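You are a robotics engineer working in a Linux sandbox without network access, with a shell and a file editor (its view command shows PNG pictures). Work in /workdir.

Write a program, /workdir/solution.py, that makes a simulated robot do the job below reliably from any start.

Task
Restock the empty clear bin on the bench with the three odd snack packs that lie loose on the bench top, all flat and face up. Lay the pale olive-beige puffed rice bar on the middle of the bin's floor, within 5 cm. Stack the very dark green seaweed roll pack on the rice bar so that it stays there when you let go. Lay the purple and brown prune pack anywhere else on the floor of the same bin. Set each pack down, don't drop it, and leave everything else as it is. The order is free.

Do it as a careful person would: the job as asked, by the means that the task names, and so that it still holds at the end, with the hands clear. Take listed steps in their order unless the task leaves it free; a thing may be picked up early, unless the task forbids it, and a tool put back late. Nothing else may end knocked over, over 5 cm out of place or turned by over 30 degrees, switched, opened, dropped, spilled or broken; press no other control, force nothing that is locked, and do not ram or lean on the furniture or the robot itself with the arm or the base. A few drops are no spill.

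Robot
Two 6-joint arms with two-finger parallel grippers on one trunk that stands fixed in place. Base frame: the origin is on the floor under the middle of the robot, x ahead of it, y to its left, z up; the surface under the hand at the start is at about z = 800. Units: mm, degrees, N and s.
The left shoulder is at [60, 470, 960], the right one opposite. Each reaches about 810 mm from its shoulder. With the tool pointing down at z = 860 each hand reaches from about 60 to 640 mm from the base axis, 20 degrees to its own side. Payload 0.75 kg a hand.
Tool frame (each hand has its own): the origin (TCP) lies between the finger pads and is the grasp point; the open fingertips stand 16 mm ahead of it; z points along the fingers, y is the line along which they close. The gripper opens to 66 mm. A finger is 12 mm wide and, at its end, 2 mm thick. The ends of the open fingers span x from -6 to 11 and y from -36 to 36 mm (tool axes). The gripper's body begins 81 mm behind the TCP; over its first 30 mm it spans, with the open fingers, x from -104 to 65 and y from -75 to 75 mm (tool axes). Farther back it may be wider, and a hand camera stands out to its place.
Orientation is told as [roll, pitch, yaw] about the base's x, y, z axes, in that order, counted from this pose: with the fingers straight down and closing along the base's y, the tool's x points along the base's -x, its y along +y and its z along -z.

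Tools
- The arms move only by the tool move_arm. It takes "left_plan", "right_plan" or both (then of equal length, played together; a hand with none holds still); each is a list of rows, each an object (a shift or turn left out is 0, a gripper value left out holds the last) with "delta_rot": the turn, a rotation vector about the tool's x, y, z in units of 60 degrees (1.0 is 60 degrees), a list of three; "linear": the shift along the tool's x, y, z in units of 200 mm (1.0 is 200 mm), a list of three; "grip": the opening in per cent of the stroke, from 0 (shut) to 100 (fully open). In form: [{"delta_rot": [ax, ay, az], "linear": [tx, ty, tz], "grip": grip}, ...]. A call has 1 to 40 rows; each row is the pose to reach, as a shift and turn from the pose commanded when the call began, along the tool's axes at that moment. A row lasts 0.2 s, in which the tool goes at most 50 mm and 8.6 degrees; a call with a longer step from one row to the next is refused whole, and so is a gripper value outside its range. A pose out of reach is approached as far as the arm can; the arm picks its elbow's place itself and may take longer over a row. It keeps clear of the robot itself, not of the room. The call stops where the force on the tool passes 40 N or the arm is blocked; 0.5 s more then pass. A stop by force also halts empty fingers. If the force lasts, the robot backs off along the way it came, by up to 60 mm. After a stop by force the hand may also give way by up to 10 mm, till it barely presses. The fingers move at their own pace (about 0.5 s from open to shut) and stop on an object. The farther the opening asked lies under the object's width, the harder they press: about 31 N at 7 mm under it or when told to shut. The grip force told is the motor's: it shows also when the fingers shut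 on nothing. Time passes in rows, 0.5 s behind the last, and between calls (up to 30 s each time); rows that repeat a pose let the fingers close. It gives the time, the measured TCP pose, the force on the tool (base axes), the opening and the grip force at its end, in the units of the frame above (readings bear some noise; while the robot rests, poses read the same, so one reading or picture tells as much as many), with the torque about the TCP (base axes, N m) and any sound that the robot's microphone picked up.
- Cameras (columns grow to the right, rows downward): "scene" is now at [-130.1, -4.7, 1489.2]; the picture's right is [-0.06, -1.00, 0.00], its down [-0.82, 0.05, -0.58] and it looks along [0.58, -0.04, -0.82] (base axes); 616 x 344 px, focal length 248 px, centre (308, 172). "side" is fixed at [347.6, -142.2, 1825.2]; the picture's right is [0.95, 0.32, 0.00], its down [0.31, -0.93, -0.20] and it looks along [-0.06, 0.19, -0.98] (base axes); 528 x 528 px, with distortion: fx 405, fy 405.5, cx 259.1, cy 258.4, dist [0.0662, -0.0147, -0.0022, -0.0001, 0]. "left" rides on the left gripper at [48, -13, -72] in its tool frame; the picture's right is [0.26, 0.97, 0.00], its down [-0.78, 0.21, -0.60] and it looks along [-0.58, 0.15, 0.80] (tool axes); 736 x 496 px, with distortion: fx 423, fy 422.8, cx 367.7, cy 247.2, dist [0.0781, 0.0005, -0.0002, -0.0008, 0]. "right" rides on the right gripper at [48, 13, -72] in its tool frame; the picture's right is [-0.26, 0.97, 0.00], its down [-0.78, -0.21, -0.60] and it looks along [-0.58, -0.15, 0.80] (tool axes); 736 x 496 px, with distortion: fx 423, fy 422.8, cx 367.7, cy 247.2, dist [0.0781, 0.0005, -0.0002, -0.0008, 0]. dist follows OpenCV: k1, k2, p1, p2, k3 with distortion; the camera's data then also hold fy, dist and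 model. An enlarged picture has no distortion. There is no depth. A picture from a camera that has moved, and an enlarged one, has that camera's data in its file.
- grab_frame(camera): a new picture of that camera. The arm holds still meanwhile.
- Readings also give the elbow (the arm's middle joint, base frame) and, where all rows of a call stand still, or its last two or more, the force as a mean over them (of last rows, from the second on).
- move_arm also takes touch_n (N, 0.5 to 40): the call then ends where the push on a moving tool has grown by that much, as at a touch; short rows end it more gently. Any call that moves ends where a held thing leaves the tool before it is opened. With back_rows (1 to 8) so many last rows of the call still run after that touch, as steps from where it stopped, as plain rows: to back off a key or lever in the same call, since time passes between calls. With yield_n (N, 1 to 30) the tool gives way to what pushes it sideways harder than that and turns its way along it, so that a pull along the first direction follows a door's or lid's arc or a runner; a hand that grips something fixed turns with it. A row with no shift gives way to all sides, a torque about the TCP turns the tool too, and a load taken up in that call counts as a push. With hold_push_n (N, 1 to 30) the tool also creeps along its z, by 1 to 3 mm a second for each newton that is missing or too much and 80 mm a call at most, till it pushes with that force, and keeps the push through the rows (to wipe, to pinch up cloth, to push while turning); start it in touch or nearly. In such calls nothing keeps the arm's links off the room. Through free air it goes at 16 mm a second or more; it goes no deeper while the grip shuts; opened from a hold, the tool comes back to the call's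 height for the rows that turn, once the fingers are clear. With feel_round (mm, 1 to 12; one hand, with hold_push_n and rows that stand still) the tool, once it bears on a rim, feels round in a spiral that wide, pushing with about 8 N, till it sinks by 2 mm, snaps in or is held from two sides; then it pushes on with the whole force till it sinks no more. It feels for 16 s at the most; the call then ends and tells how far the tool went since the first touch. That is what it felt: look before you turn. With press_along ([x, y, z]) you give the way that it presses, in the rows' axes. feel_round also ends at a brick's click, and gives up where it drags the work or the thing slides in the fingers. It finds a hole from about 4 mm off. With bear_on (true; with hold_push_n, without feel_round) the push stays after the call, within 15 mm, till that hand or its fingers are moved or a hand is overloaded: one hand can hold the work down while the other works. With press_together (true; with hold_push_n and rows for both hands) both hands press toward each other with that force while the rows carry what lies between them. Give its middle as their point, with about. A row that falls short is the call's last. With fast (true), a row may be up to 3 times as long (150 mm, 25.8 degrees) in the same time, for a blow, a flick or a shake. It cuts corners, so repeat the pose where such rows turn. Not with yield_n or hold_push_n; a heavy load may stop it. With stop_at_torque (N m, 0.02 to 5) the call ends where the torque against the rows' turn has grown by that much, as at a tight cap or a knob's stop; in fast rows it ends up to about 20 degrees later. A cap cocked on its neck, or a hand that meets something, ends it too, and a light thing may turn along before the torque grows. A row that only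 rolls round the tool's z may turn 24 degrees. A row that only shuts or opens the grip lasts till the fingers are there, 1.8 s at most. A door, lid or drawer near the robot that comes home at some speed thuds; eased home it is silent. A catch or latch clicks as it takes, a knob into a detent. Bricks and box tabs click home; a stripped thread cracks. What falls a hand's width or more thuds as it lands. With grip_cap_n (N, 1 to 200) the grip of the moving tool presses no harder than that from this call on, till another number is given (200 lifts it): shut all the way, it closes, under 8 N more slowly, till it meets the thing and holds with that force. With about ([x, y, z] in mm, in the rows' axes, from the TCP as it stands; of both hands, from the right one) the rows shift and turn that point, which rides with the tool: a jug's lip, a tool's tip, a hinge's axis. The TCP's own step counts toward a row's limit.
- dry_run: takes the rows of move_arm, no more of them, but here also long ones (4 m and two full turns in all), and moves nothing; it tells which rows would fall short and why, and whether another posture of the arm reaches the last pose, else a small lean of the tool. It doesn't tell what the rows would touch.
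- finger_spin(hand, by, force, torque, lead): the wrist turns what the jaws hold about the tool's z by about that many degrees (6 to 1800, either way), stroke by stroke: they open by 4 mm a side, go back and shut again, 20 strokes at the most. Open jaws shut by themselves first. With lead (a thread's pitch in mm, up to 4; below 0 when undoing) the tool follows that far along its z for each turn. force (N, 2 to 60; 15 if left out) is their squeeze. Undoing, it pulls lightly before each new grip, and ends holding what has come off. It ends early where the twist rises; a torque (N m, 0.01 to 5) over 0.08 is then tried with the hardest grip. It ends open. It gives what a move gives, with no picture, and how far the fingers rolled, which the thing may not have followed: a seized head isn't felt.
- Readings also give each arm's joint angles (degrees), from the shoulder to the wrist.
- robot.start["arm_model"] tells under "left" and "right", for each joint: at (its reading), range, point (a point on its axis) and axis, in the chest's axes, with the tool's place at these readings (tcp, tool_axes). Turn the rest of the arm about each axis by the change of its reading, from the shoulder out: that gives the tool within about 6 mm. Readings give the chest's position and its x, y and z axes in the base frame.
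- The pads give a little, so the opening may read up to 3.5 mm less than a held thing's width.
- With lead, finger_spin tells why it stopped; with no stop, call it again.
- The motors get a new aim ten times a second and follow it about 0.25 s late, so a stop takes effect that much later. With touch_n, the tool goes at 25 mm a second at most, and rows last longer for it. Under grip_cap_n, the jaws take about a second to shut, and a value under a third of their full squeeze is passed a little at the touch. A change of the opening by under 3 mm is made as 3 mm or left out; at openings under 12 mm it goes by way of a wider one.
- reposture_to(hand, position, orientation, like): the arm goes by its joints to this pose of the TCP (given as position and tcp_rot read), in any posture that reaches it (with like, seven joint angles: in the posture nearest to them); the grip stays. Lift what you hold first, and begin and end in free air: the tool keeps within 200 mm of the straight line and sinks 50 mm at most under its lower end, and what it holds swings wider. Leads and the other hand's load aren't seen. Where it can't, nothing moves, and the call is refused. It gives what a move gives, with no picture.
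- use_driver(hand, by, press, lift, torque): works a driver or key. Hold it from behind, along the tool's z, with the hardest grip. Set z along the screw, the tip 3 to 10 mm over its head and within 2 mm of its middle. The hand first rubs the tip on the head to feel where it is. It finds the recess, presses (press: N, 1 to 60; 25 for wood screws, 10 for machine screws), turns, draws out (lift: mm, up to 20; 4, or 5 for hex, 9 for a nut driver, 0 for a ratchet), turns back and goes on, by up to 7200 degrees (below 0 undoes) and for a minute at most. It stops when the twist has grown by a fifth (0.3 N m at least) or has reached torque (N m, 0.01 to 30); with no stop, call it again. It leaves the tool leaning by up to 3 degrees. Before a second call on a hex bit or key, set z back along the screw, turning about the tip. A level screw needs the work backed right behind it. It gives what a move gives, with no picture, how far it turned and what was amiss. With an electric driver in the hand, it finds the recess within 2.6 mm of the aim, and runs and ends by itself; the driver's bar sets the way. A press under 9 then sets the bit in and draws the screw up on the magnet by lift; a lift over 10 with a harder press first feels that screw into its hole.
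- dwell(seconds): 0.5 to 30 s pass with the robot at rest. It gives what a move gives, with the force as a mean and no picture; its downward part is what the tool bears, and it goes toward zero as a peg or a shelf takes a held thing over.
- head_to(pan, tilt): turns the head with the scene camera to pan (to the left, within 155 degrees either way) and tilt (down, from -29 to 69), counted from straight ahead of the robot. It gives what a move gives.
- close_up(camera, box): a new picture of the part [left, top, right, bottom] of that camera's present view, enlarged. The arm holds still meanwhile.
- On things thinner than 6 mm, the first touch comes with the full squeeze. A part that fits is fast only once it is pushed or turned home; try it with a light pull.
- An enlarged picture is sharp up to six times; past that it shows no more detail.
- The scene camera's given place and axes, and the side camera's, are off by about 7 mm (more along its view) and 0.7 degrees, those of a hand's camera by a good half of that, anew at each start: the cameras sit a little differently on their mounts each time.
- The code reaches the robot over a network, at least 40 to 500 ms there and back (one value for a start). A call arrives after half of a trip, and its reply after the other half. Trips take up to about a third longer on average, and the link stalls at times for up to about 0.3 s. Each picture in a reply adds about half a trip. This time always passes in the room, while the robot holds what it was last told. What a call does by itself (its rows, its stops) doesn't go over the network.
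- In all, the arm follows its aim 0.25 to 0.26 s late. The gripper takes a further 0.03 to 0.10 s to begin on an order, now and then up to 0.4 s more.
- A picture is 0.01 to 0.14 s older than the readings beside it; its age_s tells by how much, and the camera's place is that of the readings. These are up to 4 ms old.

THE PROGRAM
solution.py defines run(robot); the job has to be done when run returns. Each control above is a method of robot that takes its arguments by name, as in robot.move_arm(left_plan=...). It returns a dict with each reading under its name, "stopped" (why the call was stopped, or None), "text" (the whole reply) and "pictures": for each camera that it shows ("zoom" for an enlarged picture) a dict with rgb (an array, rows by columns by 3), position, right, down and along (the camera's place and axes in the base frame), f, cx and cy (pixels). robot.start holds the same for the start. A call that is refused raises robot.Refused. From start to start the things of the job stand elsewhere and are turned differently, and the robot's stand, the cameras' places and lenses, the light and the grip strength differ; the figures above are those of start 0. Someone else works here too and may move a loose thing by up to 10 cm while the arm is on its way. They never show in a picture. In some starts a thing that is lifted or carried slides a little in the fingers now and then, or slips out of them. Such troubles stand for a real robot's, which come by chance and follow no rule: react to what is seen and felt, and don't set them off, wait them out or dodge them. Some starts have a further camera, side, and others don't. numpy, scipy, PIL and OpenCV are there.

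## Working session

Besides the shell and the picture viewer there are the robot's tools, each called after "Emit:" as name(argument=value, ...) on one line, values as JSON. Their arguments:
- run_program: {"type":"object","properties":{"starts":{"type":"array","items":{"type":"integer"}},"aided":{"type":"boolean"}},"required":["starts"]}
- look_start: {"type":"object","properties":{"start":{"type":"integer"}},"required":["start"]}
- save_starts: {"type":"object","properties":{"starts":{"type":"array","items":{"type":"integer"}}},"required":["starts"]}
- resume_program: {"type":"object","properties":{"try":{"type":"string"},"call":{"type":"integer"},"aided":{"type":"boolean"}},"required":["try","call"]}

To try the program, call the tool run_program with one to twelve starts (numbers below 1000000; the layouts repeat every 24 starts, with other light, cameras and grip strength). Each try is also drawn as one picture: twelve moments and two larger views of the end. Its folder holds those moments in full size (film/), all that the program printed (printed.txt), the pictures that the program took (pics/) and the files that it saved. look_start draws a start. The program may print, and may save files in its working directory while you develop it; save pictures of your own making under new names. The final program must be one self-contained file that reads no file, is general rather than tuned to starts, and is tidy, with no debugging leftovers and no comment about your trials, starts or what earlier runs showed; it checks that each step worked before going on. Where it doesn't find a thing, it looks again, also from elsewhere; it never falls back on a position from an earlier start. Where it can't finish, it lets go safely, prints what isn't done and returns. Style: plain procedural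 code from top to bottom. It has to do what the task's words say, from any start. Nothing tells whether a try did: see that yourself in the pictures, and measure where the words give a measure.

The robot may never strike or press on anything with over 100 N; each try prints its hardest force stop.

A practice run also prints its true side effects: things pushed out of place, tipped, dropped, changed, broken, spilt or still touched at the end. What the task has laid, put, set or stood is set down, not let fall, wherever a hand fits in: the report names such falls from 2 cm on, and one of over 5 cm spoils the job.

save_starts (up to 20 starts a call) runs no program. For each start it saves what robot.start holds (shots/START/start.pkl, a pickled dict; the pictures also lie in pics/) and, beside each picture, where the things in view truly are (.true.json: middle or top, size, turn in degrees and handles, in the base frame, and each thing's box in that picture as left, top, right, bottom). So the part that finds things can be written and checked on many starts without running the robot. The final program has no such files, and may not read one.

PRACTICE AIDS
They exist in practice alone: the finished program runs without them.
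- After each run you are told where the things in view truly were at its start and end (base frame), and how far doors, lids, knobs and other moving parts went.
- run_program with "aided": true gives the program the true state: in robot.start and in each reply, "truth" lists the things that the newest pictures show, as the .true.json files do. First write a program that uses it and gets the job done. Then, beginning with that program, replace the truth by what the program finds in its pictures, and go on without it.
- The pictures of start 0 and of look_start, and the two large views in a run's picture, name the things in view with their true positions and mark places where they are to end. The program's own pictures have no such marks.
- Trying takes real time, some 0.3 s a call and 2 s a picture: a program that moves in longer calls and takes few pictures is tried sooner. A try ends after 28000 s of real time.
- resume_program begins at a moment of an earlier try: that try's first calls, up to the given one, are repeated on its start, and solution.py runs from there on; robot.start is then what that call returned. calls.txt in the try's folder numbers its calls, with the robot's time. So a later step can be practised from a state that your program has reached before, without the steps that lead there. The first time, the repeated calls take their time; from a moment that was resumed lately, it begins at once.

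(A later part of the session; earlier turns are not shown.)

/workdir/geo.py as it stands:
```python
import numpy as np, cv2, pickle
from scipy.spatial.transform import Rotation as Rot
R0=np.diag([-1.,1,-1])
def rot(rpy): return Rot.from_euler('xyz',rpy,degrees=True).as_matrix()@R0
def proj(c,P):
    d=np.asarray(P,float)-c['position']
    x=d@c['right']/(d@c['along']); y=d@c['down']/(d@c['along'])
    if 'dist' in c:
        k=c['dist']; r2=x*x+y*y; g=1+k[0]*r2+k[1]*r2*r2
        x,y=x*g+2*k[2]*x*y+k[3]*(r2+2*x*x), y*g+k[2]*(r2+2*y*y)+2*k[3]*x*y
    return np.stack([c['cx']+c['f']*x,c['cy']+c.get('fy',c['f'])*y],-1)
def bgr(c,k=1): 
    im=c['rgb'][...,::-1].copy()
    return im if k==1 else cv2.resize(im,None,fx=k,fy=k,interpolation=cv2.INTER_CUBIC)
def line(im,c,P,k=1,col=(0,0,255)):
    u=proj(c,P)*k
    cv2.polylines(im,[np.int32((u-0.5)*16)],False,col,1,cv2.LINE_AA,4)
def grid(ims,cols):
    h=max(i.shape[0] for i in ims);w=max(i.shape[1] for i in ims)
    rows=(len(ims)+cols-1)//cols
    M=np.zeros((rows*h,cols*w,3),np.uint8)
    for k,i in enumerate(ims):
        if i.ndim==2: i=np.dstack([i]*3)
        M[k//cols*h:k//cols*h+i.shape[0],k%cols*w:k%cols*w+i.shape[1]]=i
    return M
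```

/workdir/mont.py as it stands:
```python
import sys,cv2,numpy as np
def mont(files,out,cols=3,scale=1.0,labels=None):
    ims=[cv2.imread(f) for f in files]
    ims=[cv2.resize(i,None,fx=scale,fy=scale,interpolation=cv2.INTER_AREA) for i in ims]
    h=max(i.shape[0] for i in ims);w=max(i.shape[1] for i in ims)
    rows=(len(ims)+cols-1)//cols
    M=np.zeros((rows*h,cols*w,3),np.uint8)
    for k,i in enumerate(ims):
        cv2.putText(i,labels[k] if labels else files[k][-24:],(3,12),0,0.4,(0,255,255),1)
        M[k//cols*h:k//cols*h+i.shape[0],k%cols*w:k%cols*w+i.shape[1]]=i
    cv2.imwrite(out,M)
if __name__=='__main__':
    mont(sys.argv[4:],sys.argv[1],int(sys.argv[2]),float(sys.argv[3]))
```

```bash
cd /workdir; cat > t1.py <<'E'
from geo import *
log,pics,st=pickle.load(open('runs/004_start6/log.pkl','rb'))
SH={'left':np.array([60,470,960.]),'right':np.array([60,-470,960.])}
def ik(h,p,R):
    w=p-200*R[:,2]-SH[h]
    az=np.arctan2(w[1],w[0]); r=np.hypot(w[0],w[1]); L=np.linalg.norm(w)
    a,b=305.94,300
    bend=np.arccos(np.clip((L*L-a*a-b*b)/(2*a*b),-1,1))
    up=np.arctan2(r,w[2])-np.arctan2(b*np.sin(bend),a+b*np.cos(bend))
    F=Rot.from_euler('ZY',[az,up+bend]).as_matrix()
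    e=Rot.from_matrix(F.T@R).as_euler('ZYZ',degrees=True)
    return np.r_[np.degrees([az,up,bend]),e]
for h,p,R,s in log:
    m=ik(h,np.array(s[h+'_position']),rot(s[h+'_tcp_rot'])); c=ik(h,p,R)
    print(h[0],m.round(1),(m-c).round(2),s[h+'_joint angles'])
print(log[7][3]['text'])
E
python3 t1.py
```

```text
l [-3.7 -4.4 92.7 -0.5 92.4 -3.6] [ 0.57  0.98  0.28 -0.54 -0.59  0.65] [3.7, -15.6, 0.0, 103.9, 0.6, 92.4, 3.5]
r [ 4.800e+00 -9.300e+00  8.900e+01  1.000e-01  1.007e+02  4.900e+00] [ 0.01  0.72  0.25  0.14 -0.57  0.14] [4.7, -20.5, 0.0, 100.2, 0.2, 100.8, 4.8]
l [-36.3  17.1  81.9 -34.5 100.3 -61.6] [ 0.42 -1.42  0.9   0.15  0.54  0.22] [36.4, 5.9, 0.0, 93.2, 34.5, 100.3, 61.6]
l [ -36.4   17.7   81.6  -34.9   99.8 -151.1] [ 0.36 -0.81  0.51 -0.23  0.06  0.73] [36.4, 6.5, 0.0, 92.8, 34.9, 99.8, 151.0]
l [-36.5  17.9  81.2 -34.7  99.9  28.1] [ 0.2  -0.59  0.21 -0.09  0.17 -0.1 ] [36.5, 6.7, 0.0, 92.5, 34.7, 99.9, -28.1]
l [-49.9  12.4  84.2   4.7  83.   14.5] [ 0.34  1.14 -0.51 -0.68  0.23  0.43] [49.9, 1.2, 0.0, 95.3, -4.6, 83.0, -14.6]
l [-4.820e+01  1.090e+01  8.500e+01 -1.000e-01  8.300e+01  1.749e+02] [ 2.0000e-01 -9.7000e-01  1.2300e+00 -1.0000e-01 -1.3700e+00  3.3832e+02] [48.2, -0.4, 0.0, 96.3, 0.1, 82.9, -175.0]
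l [-4.830e+01  1.080e+01  8.500e+01 -1.000e-01  8.290e+01  1.749e+02] [-4.4040e+01  1.6260e+01 -7.4600e+00 -9.0000e-02 -1.0020e+01  1.7917e+02] [48.3, -0.4, 0.0, 96.3, 0.1, 82.9, -175.0]
r [37.1 12.1 88.7  0.  79.1 37. ] [-0.06 -1.1   0.74  0.02  0.21 -0.16] [37.1, 0.8, 0.0, 100.0, 0.0, 79.1, 37.0]
r [37.3 14.5 94.5 -0.  70.  37.2] [ 0.13 -1.15 -0.22 -0.01  0.37  0.02] [37.3, 3.4, 0.0, 105.7, 0.0, 70.0, 37.2]
r [37.3 17.1 97.6 -0.  64.3 37.3] [ 0.1  -0.78 -0.42 -0.01  0.21  0.1 ] [37.3, 6.0, 0.0, 108.8, 0.0, 64.3, 37.2]
r [37.1 18.8 99.2 -0.  61.  37. ] [-0.06 -0.9  -0.69 -0.    0.59 -0.16] [37.1, 7.6, 0.0, 110.4, 0.0, 61.0, 37.0]
r [36.9 19.3 99.2  0.  60.9 36.8] [ 0.05 -0.81 -0.12  0.02  0.28 -0.07] [36.9, 8.1, 0.0, 110.5, 0.0, 60.9, 36.8]
r [36.7 19.6 99.3 -0.1 60.8 36.7] [ 0.11 -0.87  0.48 -0.11  0.09  0.07] [36.7, 8.5, 0.0, 110.4, 0.0, 60.8, 36.5]
r [36.5 20.1 98.6 -0.1 60.8 36.4] [ 0.17 -0.74  0.39 -0.09 -0.09  0.01] [36.5, 8.9, 0.0, 109.8, 0.0, 60.8, 36.3]
r [36.5 20.2 98.5 -0.1 60.8 36.3] [-0.12 -0.3  -0.23 -0.09  0.09 -0.27] [36.5, 8.9, 0.0, 109.8, 0.0, 60.8, 36.3]
r [36.8 20.1 99.1 -0.  60.6 36.6] [-0.15  0.02 -0.24 -0.04  0.01 -0.33] [36.7, 8.9, 0.0, 110.3, 0.0, 60.7, 36.5]
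r [37.  20.1 99.5 -0.  60.6 36.9] [-0.19  0.43 -0.35 -0.05  0.21 -0.27] [37.0, 8.9, 0.0, 110.7, 0.0, 60.6, 36.8]
r [ 37.4  20.1 100.2  -0.   60.3  37.3] [-0.12  0.82 -0.24 -0.02  0.06 -0.21] [37.3, 8.9, 0.0, 111.4, 0.0, 60.4, 37.2]
r [ 3.770e+01  2.010e+01  1.008e+02 -1.000e-01  6.010e+01  3.770e+01] [-0.03  1.18 -0.2  -0.06 -0.06 -0.1 ] [37.7, 8.9, 0.0, 112.0, 0.0, 60.1, 37.6]
r [ 3.810e+01  2.010e+01  1.008e+02 -1.000e-01  6.000e+01  3.790e+01] [-0.03  0.89  0.27 -0.05 -0.24 -0.21] [38.1, 8.9, 0.0, 112.0, 0.0, 60.1, 37.9]
r [ 3.850e+01  2.010e+01  1.007e+02 -1.000e-01  6.010e+01  3.830e+01] [-0.04  0.56  0.59 -0.11 -0.31 -0.18] [38.4, 8.9, 0.0, 111.9, 0.0, 60.1, 38.2]
r [ 3.880e+01  2.000e+01  1.003e+02 -1.000e-01  6.010e+01  3.870e+01] [-0.08  0.2   0.58 -0.05 -0.36 -0.16] [38.8, 8.9, 0.0, 111.5, 0.0, 60.2, 38.6]
r [ 3.880e+01  2.000e+01  1.002e+02 -1.000e-01  6.020e+01  3.870e+01] [ 0.3   0.53  0.08 -0.05 -0.18  0.23] [38.8, 8.9, 0.0, 111.4, 0.0, 60.2, 38.6]
r [ 3.840e+01  2.000e+01  1.002e+02 -1.000e-01  6.020e+01  3.840e+01] [ 0.29  0.83 -0.35 -0.06 -0.07  0.22] [38.4, 8.8, 0.0, 111.4, 0.0, 60.2, 38.3]
r [ 3.810e+01  2.000e+01  1.003e+02 -1.000e-01  6.020e+01  3.800e+01] [ 0.3   1.12 -0.65 -0.08  0.09  0.24] [38.0, 8.8, 0.0, 111.5, 0.0, 60.2, 37.9]
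r [ 3.780e+01  2.000e+01  1.007e+02 -1.000e-01  6.010e+01  3.770e+01] [ 0.39  1.39 -0.69 -0.12  0.14  0.35] [37.7, 8.8, 0.0, 111.9, 0.0, 60.2, 37.6]
r [ 3.770e+01  1.960e+01  1.007e+02 -1.000e-01  6.060e+01  3.760e+01] [ 0.33  1.49 -0.2  -0.06 -0.37  0.26] [37.7, 8.4, 0.0, 112.0, 0.0, 60.6, 37.6]
r [ 37.6  19.2 100.6  -0.   61.4  37.5] [ 0.17  1.55  0.14 -0.03 -0.41  0.08] [37.6, 8.1, 0.0, 111.8, 0.0, 61.5, 37.5]
r [ 3.760e+01  1.880e+01  1.001e+02 -1.000e-01  6.260e+01  3.750e+01] [ 0.22  1.53  0.11 -0.05 -0.21  0.13] [37.6, 7.6, 0.0, 111.4, 0.0, 62.6, 37.5]
r [37.6 18.2 99.7 -0.1 63.5 37.5] [ 0.19  1.42  0.21 -0.05 -0.21  0.1 ] [37.6, 7.0, 0.0, 110.9, 0.0, 63.5, 37.5]
r [37.4 18.1 99.7 -0.  62.9 37.3] [ 0.02  0.9  -0.28 -0.04  0.16 -0.07] [37.4, 7.0, 0.0, 110.9, 0.0, 63.0, 37.3]
r [37.4 18.2 99.9 -0.  62.2 37.3] [-0.01  0.5  -0.52 -0.04  0.3  -0.09] [37.4, 6.9, 0.0, 111.2, 0.0, 62.1, 37.3]
r [ 3.740e+01  1.810e+01  1.002e+02 -1.000e-01  6.120e+01  3.730e+01] [-0.01  0.01 -0.73 -0.09  0.28 -0.06] [37.4, 6.9, 0.0, 111.4, 0.0, 61.3, 37.3]
r [ 3.740e+01  1.820e+01  1.008e+02 -1.000e-01  6.030e+01  3.740e+01] [-0.01 -0.43 -0.59 -0.05  0.3   0.01] [37.3, 6.9, 0.0, 112.1, 0.0, 60.2, 37.3]
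r [ 3.73e+01  1.86e+01  1.02e+02 -1.00e-01  5.84e+01  3.74e+01] [-0.04 -0.94 -0.23 -0.1   0.23  0.01] [37.3, 7.4, 0.0, 113.3, 0.0, 58.3, 37.3]
r [39.2 11.1 92.6  0.  77.5 39.1] [ 0.05  0.85  1.15  0.01 -0.72 -0.06] [39.2, -0.1, 0.0, 103.9, 0.0, 77.5, 39.1]
r [ 40.9   9.5  94.5   8.7  64.6 -36.9] [ 0.28  0.84 -0.17 -0.64  0.12  0.65] [40.8, -1.7, 0.0, 105.7, 8.7, 64.7, -37.0]
r [ 28.4  38.4  75.8  20.1 105.3 -63.2] [ 0.27 -0.97  0.43 -0.13 -0.41  0.41] [28.4, 27.1, 0.0, 87.0, 20.1, 105.3, -63.2]
t: 26.3
left_position: [299.5, 200.9, 1029.9]
left_tcp_rot: [0.2, 1.2, 136.8]
left_ft_force: [-1.9, 2.5, -3.3]
left_ft_torque: [-0.22, -0.05, 0.05]
left_grip_width: 66.1
left_finger_force: 0.0
left_joint angles: [48.3, -0.4, 0.0, 96.3, 0.1, 82.9, -175.0]
left_elbow: [97.9, 426.9, 1260.1]
left hand out of reach, approached as far as the arm can: row 1 (row 1: joint 6 at its end (1 is at the shoulder); short by 18.0 mm and 7.0 degrees)
right_position: [301.3, -450.7, 1117.6]
right_tcp_rot: [0.2, 0.2, -0.3]
right_ft_force: [4.9, 0.1, 0.8]
right_ft_torque: [-0.02, -0.1, -0.03]
right_grip_width: 66.1
right_finger_force: 0.0
right_joint angles: [4.4, -21.0, 0.0, 100.2, 0.2, 101.0, 4.7]
right_elbow: [8.0, -473.9, 1261.0]
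left joints allow a turn about the tool's z of: [0.0, -350.0]
chest position: [-0.2, 0.1, 959.9]
chest axes: [[1.0, 0.0, 0.0], [0.0, 1.0, 0.0], [0.0, 0.0, 1.0]]
head pan, tilt: [0.1, 53.9]
```

```bash
cd /workdir; cat > mot.py <<'E'
import numpy as np, cv2, pickle
from scipy.spatial.transform import Rotation as Rot
DOWN=np.diag([-1.,1,-1])
SHOULDER={'left':np.array([60,470,960.]),'right':np.array([60,-470,960.])}
def wrap(a): return (a+180)%360-180
def axes(pose): return Rot.from_euler('yxz',[-pose[4],pose[3],pose[5]],degrees=True).as_matrix()@DOWN
def radial(hand,p): return np.degrees(np.arctan2(p[1]-SHOULDER[hand][1],p[0]-SHOULDER[hand][0]))
def read_pose(s,hand):
    p=np.array(s[hand+'_position'],float)
    a,b,c=Rot.from_euler('xyz',s[hand+'_tcp_rot'],degrees=True).as_euler('yxz',degrees=True)
    r=radial(hand,p)
    return np.r_[p,b,-a,r+wrap(c-r)]
S={}
def init(robot):
    S['r']=robot; S['s']=robot.start; S['aim']={h:read_pose(robot.start,h) for h in SHOULDER}
def now(h): return read_pose(S['s'],h)
def go(h,*way,grip=None,step=35,hold=0,quiet=False,**kw):
    poses=[];a=S['aim'][h]
    for b in way:
        b=np.array(b,float)
        n=max(1,int(np.ceil(max(np.linalg.norm(b[:3]-a[:3])/step,np.abs(b[3:]-a[3:]).sum()/8))))
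        poses+=[a+(b-a)*k/n for k in range(1,n+1)];a=b
    poses+=[a]*hold
    for i in range(0,len(poses),40):
        a=S['aim'][h];R=axes(a)
        rows=[dict(linear=list(R.T@(q[:3]-a[:3])/200),delta_rot=list(Rot.from_matrix(R.T@axes(q)).as_rotvec(degrees=True)/60)) for q in poses[i:i+40]]
        if grip is not None:
            for r in rows: r['grip']=grip
        s=S['s']=S['r'].move_arm(**{h+'_plan':rows},**kw)
        S['aim'][h]=poses[i:i+40][-1]
        short='out of reach' in s['text']
        if not quiet or s['stopped'] or short: print(h[0],round(s['t'],1),'aim',S['aim'][h].round(0),'at',now(h).round(1),'F',s[h+'_ft_force'],'w',s[h+'_grip_width'],s[h+'_finger_force'],s['stopped'])
        if s['stopped'] or short:
            print('   ',[l for l in s['text'].split('\n') if not l.startswith(('left_','right_','chest','head','t:'))])
            S['aim'][h]=now(h); return False
    return True
def settle(h,goal,n=3,tol=1.0):
    goal=np.array(goal,float)
    for k in range(n):
        e=goal-now(h)
        if np.linalg.norm(e[:2])<tol and abs(e[2])<3: break
        go(h,S['aim'][h]+np.r_[e[:3],0,0,0],quiet=True)
    print('settled',(now(h)-goal).round(1),k)
def truths(s):
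    th={}
    for t in s['truth']:
        if t['name']=='egg yolk cake bin' and 'top' in t: th['bin']=(t['top'][0],t['top'][1],t['yaw']+90)
        for k in('rice','seaweed','prune'):
            if k in t['name']: th[k]=(*t['centre'],t['yaw'],t['tilt'])
    return th
E
cat mot.py > solution.py; cat >> solution.py <<'E'
def run(robot):
    init(robot); T=truths(robot.start); print(T)
    def look(c='scene'):
        z=robot.grab_frame(camera=c); print('   truth',truths(z))
    go('left',[330,450,1080,0,0,0])
    h='right'
    def probe(tag,x,y,yaw,z0=950):
        go(h,[x,y,975,0,0,yaw],grip=0,quiet=True)
        go(h,[x,y,z0,0,0,yaw],quiet=True)
        print(tag)
        go(h,[x,y,800,0,0,yaw],touch_n=5,step=10)
        go(h,[x,y,975,0,0,yaw],quiet=True)
    probe('floor',360,0,0,870)
    probe('rail on side',370,-55,0,890)
    probe('rail on front',295,-20,90,880)
    probe('small cam on side',370,-55,90,890)
    probe('d405 on side',360,10,90,880)
    look()
    def pick(h,name,lean,roll=0,flip=0):
        x,y,z,a,_=T[name]; r=radial(h,[x,y]); a=r+(a-r+90)%180-90+flip
        R=axes([0,0,0,roll,lean,a])
        tips=np.array([[u,v,16] for u in(-6,11) for v in(-34,34)])@R.T
        c=R@[2.5,0,10]
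        g=np.array([x-c[0],y-c[1],803-tips[:,2].min(),roll,lean,a])
        up=lambda d:g+[0,0,d,0,0,0]
        q=S['aim'][h].copy();q[2]=980
        go(h,q,up(160),grip=100,quiet=True)
        for d in(90,55,32):
            go(h,up(d-7),quiet=True); settle(h,up(d)); look(h)
        off=S['aim'][h]-now(h); off[2]=-7; off[3:]=0
        go(h,g+off,step=10); look(h)
        go(h,S['aim'][h],grip=0,grip_cap_n=6,hold=5); look(h)
        go(h,up(60),step=15); look(h)
        go(h,up(160))
        return g
    def place(h,x,y,z,yaw,lean):
        go(h,[x,y,975,0,lean,yaw])
        go(h,[x,y,z+25,0,lean,yaw]);settle(h,[x,y,z+30,0,lean,yaw]);look(h)
        go(h,S['aim'][h]-[0,0,60,0,0,0],touch_n=3,step=8);look(h)
        go(h,S['aim'][h],grip=100,hold=2);look(h)
        go(h,[x,y,975,0,lean,yaw]);look(h)
    go(h,[330,-350,1000,0,0,0])
    pick('left','rice',25,roll=-10)
    place('left',380,0,823,0,25)
    go('left',[330,450,1080,0,0,0])
    T2=truths(robot.grab_frame(camera='scene'))
    pick('right','seaweed',15)
    place('right',T2['rice'][0],T2['rice'][1]+10,851,0,15)
    go(h,[330,-350,1000,0,0,0])
    look()
    robot.close_up(camera='scene',box=[258,150,368,220])
E
```

```text
(no output)
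```

Emit:
run_program(starts=[6], aided=true)

```text
start 6: the program crashed; ended at 63 s after 41 calls; force stops 0; side effects: none; picture: runs/005_start6/film.png
truly, at the start (base frame, mm): puffed rice bar middle [450.0, 198.0, 814.0], turned -13.0 degrees; egg yolk cake bin top [400.0, 0.0, 804.0], turned -90.0 degrees; seaweed roll pack middle [424.0, -208.0, 811.0], turned -71.0 degrees; prune pack middle [287.0, -216.0, 811.0], turned 25.0 degrees; egg cake pack middle [556.0, -288.0, 819.0], turned -93.0 degrees; egg yolk cake bin middle [398.0, 0.0, 862.0], turned -90.0 degrees; bayberry sachet middle [565.0, -187.0, 812.0], turned -86.0 degrees; returns tray middle [600.0, -245.0, 815.0], turned -90.0 degrees; soda cracker pack middle [645.0, -290.0, 816.0], turned -88.0 degrees; paper bag middle [590.0, -500.0, 890.0]; print key middle [621.0, -61.0, 880.0], slid to -0.0 (shut 0.0, open 2.0); tare key middle [621.0, -19.0, 880.0], slid to -0.0 (shut 0.0, open 2.0); egg cake key middle [621.0, 107.0, 880.0], slid to -0.0 (shut 0.0, open 2.0); bayberry key middle [621.0, 65.0, 880.0], slid to -0.0 (shut 0.0, open 2.0); cracker key middle [621.0, 23.0, 880.0], slid to -0.0 (shut 0.0, open 2.0); ginger key middle [621.0, 149.0, 880.0], slid to -0.0 (shut 0.0, open 2.0)
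truly, at the end (base frame, mm): puffed rice bar middle [450.0, 196.0, 811.0]; egg yolk cake bin top [400.0, 0.0, 804.0], turned -90.0 degrees; seaweed roll pack middle [424.0, -208.0, 811.0], turned -71.0 degrees; prune pack middle [287.0, -216.0, 811.0], turned 25.0 degrees; bayberry sachet middle [540.0, 338.0, 849.0], turned 173.0 degrees; bayberry sachet middle [553.0, 333.0, 825.0], turned -91.0 degrees; ginger key middle [621.0, 149.0, 880.0], slid to -0.0 (shut 0.0, open 2.0); egg cake key middle [621.0, 107.0, 880.0], slid to -0.0 (shut 0.0, open 2.0); egg yolk cake bin middle [399.0, 0.0, 862.0], turned -90.0 degrees; bayberry sachet middle [604.0, 333.0, 848.0], turned 100.0 degrees; bayberry sachet middle [587.0, 351.0, 814.0], turned -144.0 degrees; top middle bench drawer middle [436.0, 330.0, 657.0], slid to 0.0 (shut 0.0, open 400.0); bayberry key middle [621.0, 65.0, 880.0], slid to -0.0 (shut 0.0, open 2.0); bayberry sachet middle [602.0, 345.0, 888.0], turned 150.0 degrees; bayberry sachet middle [649.0, 323.0, 859.0], turned -93.0 degrees; cracker key middle [621.0, 23.0, 880.0], slid to -0.0 (shut 0.0, open 2.0)
truly, parts that move: print key slides from 0 (shut) to 2 (open) mm: -0 at the start, -0 to -0 on the way, -0 at the end; tare key slides from 0 (shut) to 2 (open) mm: -0 at the start, -0 to -0 on the way, -0 at the end; egg cake key slides from 0 (shut) to 2 (open) mm: -0 at the start, -0 to -0 on the way, -0 at the end; bayberry key slides from 0 (shut) to 2 (open) mm: -0 at the start, -0 to -0 on the way, -0 at the end; cracker key slides from 0 (shut) to 2 (open) mm: -0 at the start, -0 to -0 on the way, -0 at the end; ginger key slides from 0 (shut) to 2 (open) mm: -0 at the start, -0 to -0 on the way, -0 at the end; wafer key slides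 from 0 (shut) to 2 (open) mm: -0 at the start, -0 to -0 on the way, -0 at the end; top middle bench drawer slides from 0 (shut) to 400 (open) mm: 0 at the start, 0 to 0 on the way, 0 at the end
e commanded pose now lies on the row's line, as far along as the tool got"]
d405 on side
r 40.6 aim [360.  10. 800.   0.   0.  90.] at [ 3.594e+02  1.200e+01  8.505e+02 -2.000e-01  2.000e-01  9.020e+01] F [-6.9, -11.6, -2.6] w 0.0 24.8 stopped in row 5 (right hand): the force on the tool changed by as much as was asked; the commanded pose now lies on the row's line, as far along as the tool got
    ["right joints allow a turn about the tool's z of: [200.0, -140.0]", "stopped in row 5 (right hand): the force on the tool changed by as much as was asked; the commanded pose now lies on the row's line, as far along as the tool got"]
   truth {'rice': (450.0, 198.0, 814.0, -13.0, 0), 'bin': (400.0, 0.0, 0.0), 'seaweed': (424.0, -208.0, 811.0, -71.0, 0), 'prune': (287.0, -216.0, 811.0, 25.0, 0)}
r 45.5 aim [ 330. -350. 1000.    0.    0.    0.] at [ 3.3330e+02 -3.5120e+02  1.0015e+03  5.0000e-01 -7.0000e-01  3.0000e-01] F [12.6, 5.2, 1.8] w 0.0 24.9 None
settled [-0.7  1.  -2.6  0.6 -2.7  0.7] 2
   truth {'rice': (450.0, 198.0, 814.0, -13.0, 0), 'bin': (400.0, 0.0, 0.0), 'seaweed': (424.0, -208.0, 811.0, -71.0, 0), 'prune': (287.0, -216.0, 811.0, 25.0, 0)}
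settled [-0.5 -0.7 -2.   0.6 -2.5  0.6] 2
   truth {'rice': (450.0, 198.0, 814.0, -13.0, 0), 'bin': (400.0, 0.0, 0.0), 'seaweed': (424.0, -208.0, 811.0, -71.0, 0), 'prune': (287.0, -216.0, 811.0, 25.0, 0)}
settled [ 1.   0.2 -1.4  0.6 -2.6  0.6] 2
   truth {'rice': (450.0, 198.0, 814.0, -13.0, 0), 'bin': (400.0, 0.0, 0.0), 'seaweed': (424.0, -208.0, 811.0, -71.0, 0), 'prune': (287.0, -216.0, 811.0, 25.0, 0)}
l 62.5 aim [452. 194. 821. -10.  25. -13.] at [456.4 195.4 823.6 -10.4  25.3 -12.9] F [-0.4, 0.6, 16.0] w 66.1 0.0 None
Traceback (most recent call last):
  File "solution.py", line 93, in run
    pick('left','rice',25,roll=-10)
    ~~~~^^^^^^^^^^^^^^^^^^^^^^^^^^^
  File "solution.py", line 81, in pick
    go(h,g+off,step=10); look(h)
                         ~~~~^^^
  File "solution.py", line 54, in look
    z=robot.grab_frame(camera=c); print('   truth',truths(z))
                                                   ~~~~~~^^^
  File "solution.py", line 49, in truths
    if k in t['name']: th[k]=(*t['centre'],t['yaw'],t['tilt'])
                                           ~^^^^^^^
KeyError: 'yaw'
```

```bash
cd /workdir; d=$(ls -d runs/* | tail -1); echo $d; cat $d/printed.txt | cut -c1-420; ls $d/pics | grep png | tr '\n' ' '
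```

```text
runs/005_start6
{'rice': (450.0, 198.0, 814.0, -13.0, 0), 'bin': (400.0, 0.0, 0.0), 'seaweed': (424.0, -208.0, 811.0, -71.0, 0), 'prune': (287.0, -216.0, 811.0, 25.0, 0)}
l 2.8 aim [ 330.  450. 1080.    0.    0.    0.] at [ 3.3320e+02  4.5060e+02  1.0739e+03 -5.0000e-01 -7.0000e-01 -1.0000e-01] F [8.3, -1.2, 3.1] w 66.1 0.1 None
floor
r 10.1 aim [360.   0. 800.   0.   0.   0.] at [ 3.622e+02  3.300e+00  8.165e+02  4.000e-01  6.000e-01 -2.000e-01] F [-7.0, -11.7, -1.1] w 0.0 25.4 stopped in row 7 (right hand): the force on the tool changed by as much as was asked; the commanded pose now lies on the row's line, as far along as the tool got
    ["right joints allow a turn about the tool's z of: [110.0, -230.0]", "stopped in row 7 (right hand): the force on the tool changed by as much as was asked; the commanded pose now lies on the row's line, as far along as the tool got"]
rail on side
r 17.3 aim [370. -55. 800.   0.   0.   0.] at [ 3.701e+02 -5.420e+01  8.512e+02  4.000e-01  3.000e-01 -1.000e-01] F [-6.7, -10.4, -1.8] w 0.0 25.3 stopped in row 6 (right hand): the force on the tool changed by as much as was asked; the commanded pose now lies on the row's line, as far along as the tool got
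    ["right joints allow a turn about the tool's z of: [120.0, -220.0]", "stopped in row 6 (right hand): the force on the tool changed by as much as was asked; the commanded pose now lies on the row's line, as far along as the tool got"]
rail on front
r 27.0 aim [295. -20. 800.   0.   0.  90.] at [ 2.976e+02 -1.770e+01  8.213e+02 -5.000e-01  7.000e-01  9.030e+01] F [1.1, -0.6, 0.6] w 0.0 25.0 stopped in row 8 (right hand): the force on the tool changed by as much as was asked; the commanded pose now lies on the row's line, as far along as the tool got
    ["right joints allow a turn about the tool's z of: [200.0, -140.0]", "stopped in row 8 (right hand): the force on the tool changed by as much as was asked; the commanded pose now lies on the row's line, as far along as the tool got"]
small cam on side
r 34.1 aim [370. -55. 800.   0.   0.  90.] at [ 3.719e+02 -5.330e+01  8.533e+02 -6.000e-01  8.000e-01  8.960e+01] F [-3.6, -4.3, -0.7] w 0.0 25.2 stopped in row 6 (right hand): the force on the tool changed by as much as was asked; the commanded pose now lies on the row's line, as far along as the tool got
    ["right joints allow a turn about the tool's z of: [210.0, -130.0]", "stopped in row 6 (right hand): the force on the tool changed by as much as was asked; the commanded pose now lies on the row's line, as far along as the tool got"]
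d405 on side
r 40.6 aim [360.  10. 800.   0.   0.  90.] at [ 3.594e+02  1.200e+01  8.505e+02 -2.000e-01  2.000e-01  9.020e+01] F [-6.9, -11.6, -2.6] w 0.0 24.8 stopped in row 5 (right hand): the force on the tool changed by as much as was asked; the commanded pose now lies on the row's line, as far along as the tool got
    ["right joints allow a turn about the tool's z of: [200.0, -140.0]", "stopped in row 5 (right hand): the force on the tool changed by as much as was asked; the commanded pose now lies on the row's line, as far along as the tool got"]
   truth {'rice': (450.0, 198.0, 814.0, -13.0, 0), 'bin': (400.0, 0.0, 0.0), 'seaweed': (424.0, -208.0, 811.0, -71.0, 0), 'prune': (287.0, -216.0, 811.0, 25.0, 0)}
r 45.5 aim [ 330. -350. 1000.    0.    0.    0.] at [ 3.3330e+02 -3.5120e+02  1.0015e+03  5.0000e-01 -7.0000e-01  3.0000e-01] F [12.6, 5.2, 1.8] w 0.0 24.9 None
settled [-0.7  1.  -2.6  0.6 -2.7  0.7] 2
   truth {'rice': (450.0, 198.0, 814.0, -13.0, 0), 'bin': (400.0, 0.0, 0.0), 'seaweed': (424.0, -208.0, 811.0, -71.0, 0), 'prune': (287.0, -216.0, 811.0, 25.0, 0)}
settled [-0.5 -0.7 -2.   0.6 -2.5  0.6] 2
   truth {'rice': (450.0, 198.0, 814.0, -13.0, 0), 'bin': (400.0, 0.0, 0.0), 'seaweed': (424.0, -208.0, 811.0, -71.0, 0), 'prune': (287.0, -216.0, 811.0, 25.0, 0)}
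settled [ 1.   0.2 -1.4  0.6 -2.6  0.6] 2
   truth {'rice': (450.0, 198.0, 814.0, -13.0, 0), 'bin': (400.0, 0.0, 0.0), 'seaweed': (424.0, -208.0, 811.0, -71.0, 0), 'prune': (287.0, -216.0, 811.0, 25.0, 0)}
l 62.5 aim [452. 194. 821. -10.  25. -13.] at [456.4 195.4 823.6 -10.4  25.3 -12.9] F [-0.4, 0.6, 16.0] w 66.1 0.0 None
Traceback (most recent call last):
  File "solution.py", line 93, in run
    pick('left','rice',25,roll=-10)
    ~~~~^^^^^^^^^^^^^^^^^^^^^^^^^^^
  File "solution.py", line 81, in pick
    go(h,g+off,step=10); look(h)
                         ~~~~^^^
  File "solution.py", line 54, in look
    z=robot.grab_frame(camera=c); print('   truth',truths(z))
                                                   ~~~~~~^^^
  File "solution.py", line 49, in truths
    if k in t['name']: th[k]=(*t['centre'],t['yaw'],t['tilt'])
                                           ~^^^^^^^
KeyError: 'yaw'
000_left.png 000_right.png 000_scene.png 000_side.png 029_scene.png 037_left.png 043_left.png 049_left.png 051_left.png 
```

```bash
cd /workdir; python3 mont.py my/a.png 2 1.2 runs/005_start6/pics/0[345]*left.png
```

```text
(no output)
```

View /workdir/my/a.png

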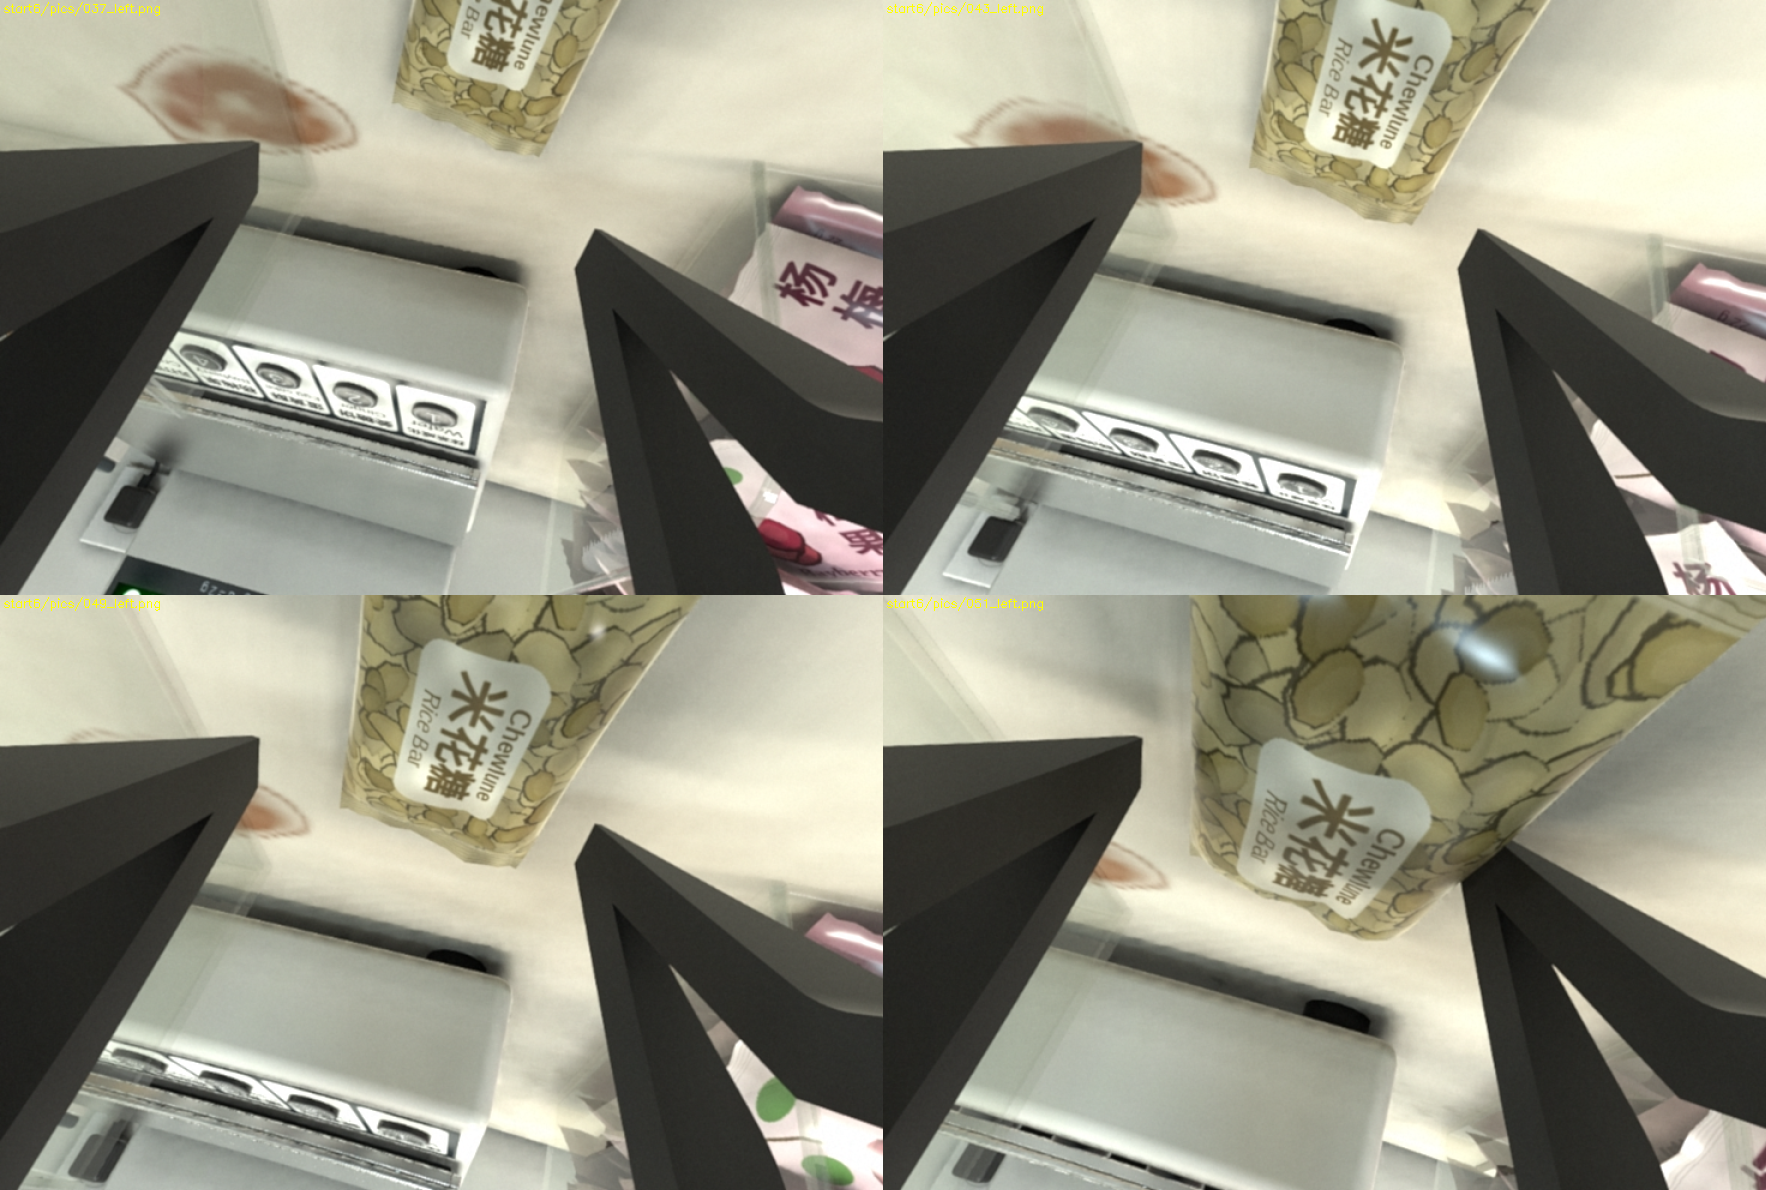

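```bash
cd /workdir; sed -i "s/th\[k\]=(\*t\['centre'\],t\['yaw'\],t\['tilt'\])/th[k]=(*t['centre'],t.get('yaw'),t.get('tilt'))/; s/^DOWN=/np.set_printoptions(suppress=True,linewidth=200)\nDOWN=/" mot.py
cat mot.py > solution.py; cat >> solution.py <<'E'
def run(robot):
    init(robot); T=truths(robot.start); print(T)
    go('left',[330,450,1080,0,0,0],quiet=True)
    h='right'
    def probe(tag,x,y,yaw,z0):
        go(h,[x,y,975,0,0,yaw],grip=0,quiet=True)
        go(h,[x,y,z0,0,0,yaw],quiet=True)
        out=[];last=999
        for k in range(1,20):
            go(h,[x,y,z0-5*k,0,0,yaw],quiet=True,hold=1)
            z=now(h)[2]; out.append((z0-5*k,float(z),S['s'][h+'_ft_force'][2]))
            if z-(z0-5*k)>21: break
        print(tag,out,now(h).round(1))
        go(h,[x,y,975,0,0,yaw],quiet=True)
    probe('floor',330,-20,0,835)
    probe('rail on side',330,-55,0,865)
    probe('small cam on side',340,-55,90,865)
    probe('d405 on side',340,20,90,865)
    go(h,[330,-300,1000,0,0,0],grip=100,quiet=True)
    def view(h,name,da):
        x,y,z,a,_=T[name]; r=radial(h,[x,y]); a=a+da; a=r+(a-r+90)%180-90
        R=axes([0,0,0,0,35,a]); p=np.array([x,y,z])-R@[-25,0,60]
        go(h,[*p[:2],1000,0,35,a],[*p,0,35,a])
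        robot.grab_frame(camera=h)
        go(h,[*p[:2],1000,0,35,a],quiet=True)
    view('right','seaweed',90)
    view('right','prune',0)
    go(h,[330,-300,1000,0,0,0],quiet=True)
    view('left','rice',90)
    view('left','rice',0)
E
```

```text
(no output)
```

Emit:
run_program(starts=[6], aided=true)

```text
start 6: the program ran to its end; ended at 90 s after 64 calls; force stops 0; side effects: none; picture: runs/006_start6/film.png
truly, at the start (base frame, mm): puffed rice bar middle [450.0, 198.0, 814.0], turned -13.0 degrees; egg yolk cake bin top [400.0, 0.0, 804.0], turned -90.0 degrees; seaweed roll pack middle [424.0, -208.0, 811.0], turned -71.0 degrees; prune pack middle [287.0, -216.0, 811.0], turned 25.0 degrees; egg cake pack middle [556.0, -288.0, 819.0], turned -93.0 degrees; egg yolk cake bin middle [398.0, 0.0, 862.0], turned -90.0 degrees; bayberry sachet middle [565.0, -187.0, 812.0], turned -86.0 degrees; returns tray middle [600.0, -245.0, 815.0], turned -90.0 degrees; soda cracker pack middle [645.0, -290.0, 816.0], turned -88.0 degrees; paper bag middle [590.0, -500.0, 890.0]; print key middle [621.0, -61.0, 880.0], slid to -0.0 (shut 0.0, open 2.0); tare key middle [621.0, -19.0, 880.0], slid to -0.0 (shut 0.0, open 2.0); egg cake key middle [621.0, 107.0, 880.0], slid to -0.0 (shut 0.0, open 2.0); bayberry key middle [621.0, 65.0, 880.0], slid to -0.0 (shut 0.0, open 2.0); cracker key middle [621.0, 23.0, 880.0], slid to -0.0 (shut 0.0, open 2.0); ginger key middle [621.0, 149.0, 880.0], slid to -0.0 (shut 0.0, open 2.0)
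truly, at the end (base frame, mm): puffed rice bar middle [450.0, 198.0, 814.0], turned -13.0 degrees; egg yolk cake bin top [401.0, 1.0, 804.0], turned -90.0 degrees; seaweed roll pack middle [424.0, -208.0, 811.0], turned -71.0 degrees; prune pack middle [287.0, -216.0, 811.0], turned 25.0 degrees; bayberry sachet middle [538.0, 343.0, 849.0], turned 171.0 degrees; wafer key middle [621.0, 191.0, 880.0], slid to -0.0 (shut 0.0, open 2.0); egg yolk cake bin middle [400.0, 1.0, 862.0], turned -90.0 degrees; ginger key middle [621.0, 149.0, 880.0], slid to -0.0 (shut 0.0, open 2.0); bayberry sachet middle [551.0, 337.0, 825.0], turned -92.0 degrees; bayberry sachet middle [600.0, 349.0, 888.0], turned 149.0 degrees; egg cake key middle [621.0, 107.0, 880.0], slid to -0.0 (shut 0.0, open 2.0); bayberry sachet middle [602.0, 336.0, 848.0], turned 98.0 degrees; bayberry sachet middle [642.0, 340.0, 909.0], turned -177.0 degrees; bayberry key middle [621.0, 65.0, 880.0], slid to -0.0 (shut 0.0, open 2.0); egg cake pack middle [556.0, -288.0, 819.0], turned -93.0 degrees; bayberry sachet middle [585.0, 355.0, 814.0], turned -145.0 degrees
truly, parts that move: print key slides from 0 (shut) to 2 (open) mm: -0 at the start, -0 to -0 on the way, -0 at the end; tare key slides from 0 (shut) to 2 (open) mm: -0 at the start, -0 to -0 on the way, -0 at the end; egg cake key slides from 0 (shut) to 2 (open) mm: -0 at the start, -0 to -0 on the way, -0 at the end; bayberry key slides from 0 (shut) to 2 (open) mm: -0 at the start, -0 to -0 on the way, -0 at the end; cracker key slides from 0 (shut) to 2 (open) mm: -0 at the start, -0 to -0 on the way, -0 at the end; ginger key slides from 0 (shut) to 2 (open) mm: -0 at the start, -0 to -0 on the way, -0 at the end; wafer key slides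 from 0 (shut) to 2 (open) mm: -0 at the start, -0 to -0 on the way, -0 at the end; top middle bench drawer slides from 0 (shut) to 400 (open) mm: 0 at the start, 0 to 0 on the way, 0 at the end
{'rice': (450.0, 198.0, 814.0, -13.0, 0), 'bin': (400.0, 0.0, 0.0), 'seaweed': (424.0, -208.0, 811.0, -71.0, 0), 'prune': (287.0, -216.0, 811.0, 25.0, 0)}
floor [(830, 836.0, 5.5), (825, 831.9, 5.4), (820, 826.1, 5.2), (815, 822.1, 6.0), (810, 816.5, 7.7), (805, 816.4, 14.5), (800, 816.6, 17.6), (795, 816.4, 21.8)] [333.8 -16.5 816.4   1.1   1.   -0.1]
rail on side [(860, 865.6, 6.4), (855, 860.3, 6.4), (850, 855.5, 5.4), (845, 850.5, 6.2), (840, 850.2, 14.6), (835, 850.5, 21.7), (830, 851.0, 26.2), (825, 851.1, 32.0)] [334.2 -52.5 851.1   1.2   1.4  -0.3]
small cam on side [(860, 865.4, 5.4), (855, 860.9, 5.4), (850, 855.0, 5.3), (845, 852.7, 10.7), (840, 852.6, 15.7), (835, 853.2, 20.3), (830, 853.4, 26.8)] [344.9 -50.9 853.4  -1.5   1.2  90. ]
d405 on side [(860, 853.8, 1.0), (855, 853.1, 2.1), (850, 852.6, 2.8), (845, 849.3, 4.7), (840, 844.0, 4.4), (835, 841.2, 7.0), (830, 836.6, 5.7), (825, 830.1, 3.4), (820, 825.6, 5.5), (815, 820.7, 4.1), (810, 819.0, 6.1), (805, 817.6, 8.8), (800, 816.5, 13.2), (795, 816.4, 16.0)] [345.   25.4 816.4  -1.3   1.4  90.2]
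r 68.7 aim [ 372. -226.  846.    0.   35.   19.] at [ 376.4 -223.8  852.5    0.2   36.2   19. ] F [0.2, 2.0, 6.1] w 66.1 0.0 None
r 73.1 aim [ 237. -239.  846.    0.   35.   25.] at [ 241.7 -238.2  855.3    0.4   36.2   24.3] F [1.7, 1.2, 5.1] w 66.1 0.0 None
l 82.6 aim [ 462.  251.  849.    0.   35. -103.] at [ 467.1  242.4  872.2    3.4   36.3 -104.4] F [-2.8, -0.8, 24.2] w 66.1 0.1 None
l 88.5 aim [397. 210. 849.   0.  35. -13.] at [399.6 207.1 857.8  -0.8  35.8 -12.6] F [1.8, -1.6, 5.6] w 66.1 0.0 None
```

```bash
cd /workdir; d=$(ls -d runs/* | tail -1); echo $d; cat $d/printed.txt | cut -c1-520; python3 mont.py my/a.png 2 1.2 $(ls $d/pics/*.png | grep -v 000_)
```

```text
runs/006_start6
{'rice': (450.0, 198.0, 814.0, -13.0, 0), 'bin': (400.0, 0.0, 0.0), 'seaweed': (424.0, -208.0, 811.0, -71.0, 0), 'prune': (287.0, -216.0, 811.0, 25.0, 0)}
floor [(830, 836.0, 5.5), (825, 831.9, 5.4), (820, 826.1, 5.2), (815, 822.1, 6.0), (810, 816.5, 7.7), (805, 816.4, 14.5), (800, 816.6, 17.6), (795, 816.4, 21.8)] [333.8 -16.5 816.4   1.1   1.   -0.1]
rail on side [(860, 865.6, 6.4), (855, 860.3, 6.4), (850, 855.5, 5.4), (845, 850.5, 6.2), (840, 850.2, 14.6), (835, 850.5, 21.7), (830, 851.0, 26.2), (825, 851.1, 32.0)] [334.2 -52.5 851.1   1.2   1.4  -0.3]
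small cam on side [(860, 865.4, 5.4), (855, 860.9, 5.4), (850, 855.0, 5.3), (845, 852.7, 10.7), (840, 852.6, 15.7), (835, 853.2, 20.3), (830, 853.4, 26.8)] [344.9 -50.9 853.4  -1.5   1.2  90. ]
d405 on side [(860, 853.8, 1.0), (855, 853.1, 2.1), (850, 852.6, 2.8), (845, 849.3, 4.7), (840, 844.0, 4.4), (835, 841.2, 7.0), (830, 836.6, 5.7), (825, 830.1, 3.4), (820, 825.6, 5.5), (815, 820.7, 4.1), (810, 819.0, 6.1), (805, 817.6, 8.8), (800, 816.5, 13.2), (795, 816.4, 16.0)] [345.   25.4 816.4  -1.3   1.4  90.2]
r 68.7 aim [ 372. -226.  846.    0.   35.   19.] at [ 376.4 -223.8  852.5    0.2   36.2   19. ] F [0.2, 2.0, 6.1] w 66.1 0.0 None
r 73.1 aim [ 237. -239.  846.    0.   35.   25.] at [ 241.7 -238.2  855.3    0.4   36.2   24.3] F [1.7, 1.2, 5.1] w 66.1 0.0 None
l 82.6 aim [ 462.  251.  849.    0.   35. -103.] at [ 467.1  242.4  872.2    3.4   36.3 -104.4] F [-2.8, -0.8, 24.2] w 66.1 0.1 None
l 88.5 aim [397. 210. 849.   0.  35. -13.] at [399.6 207.1 857.8  -0.8  35.8 -12.6] F [1.8, -1.6, 5.6] w 66.1 0.0 None
```

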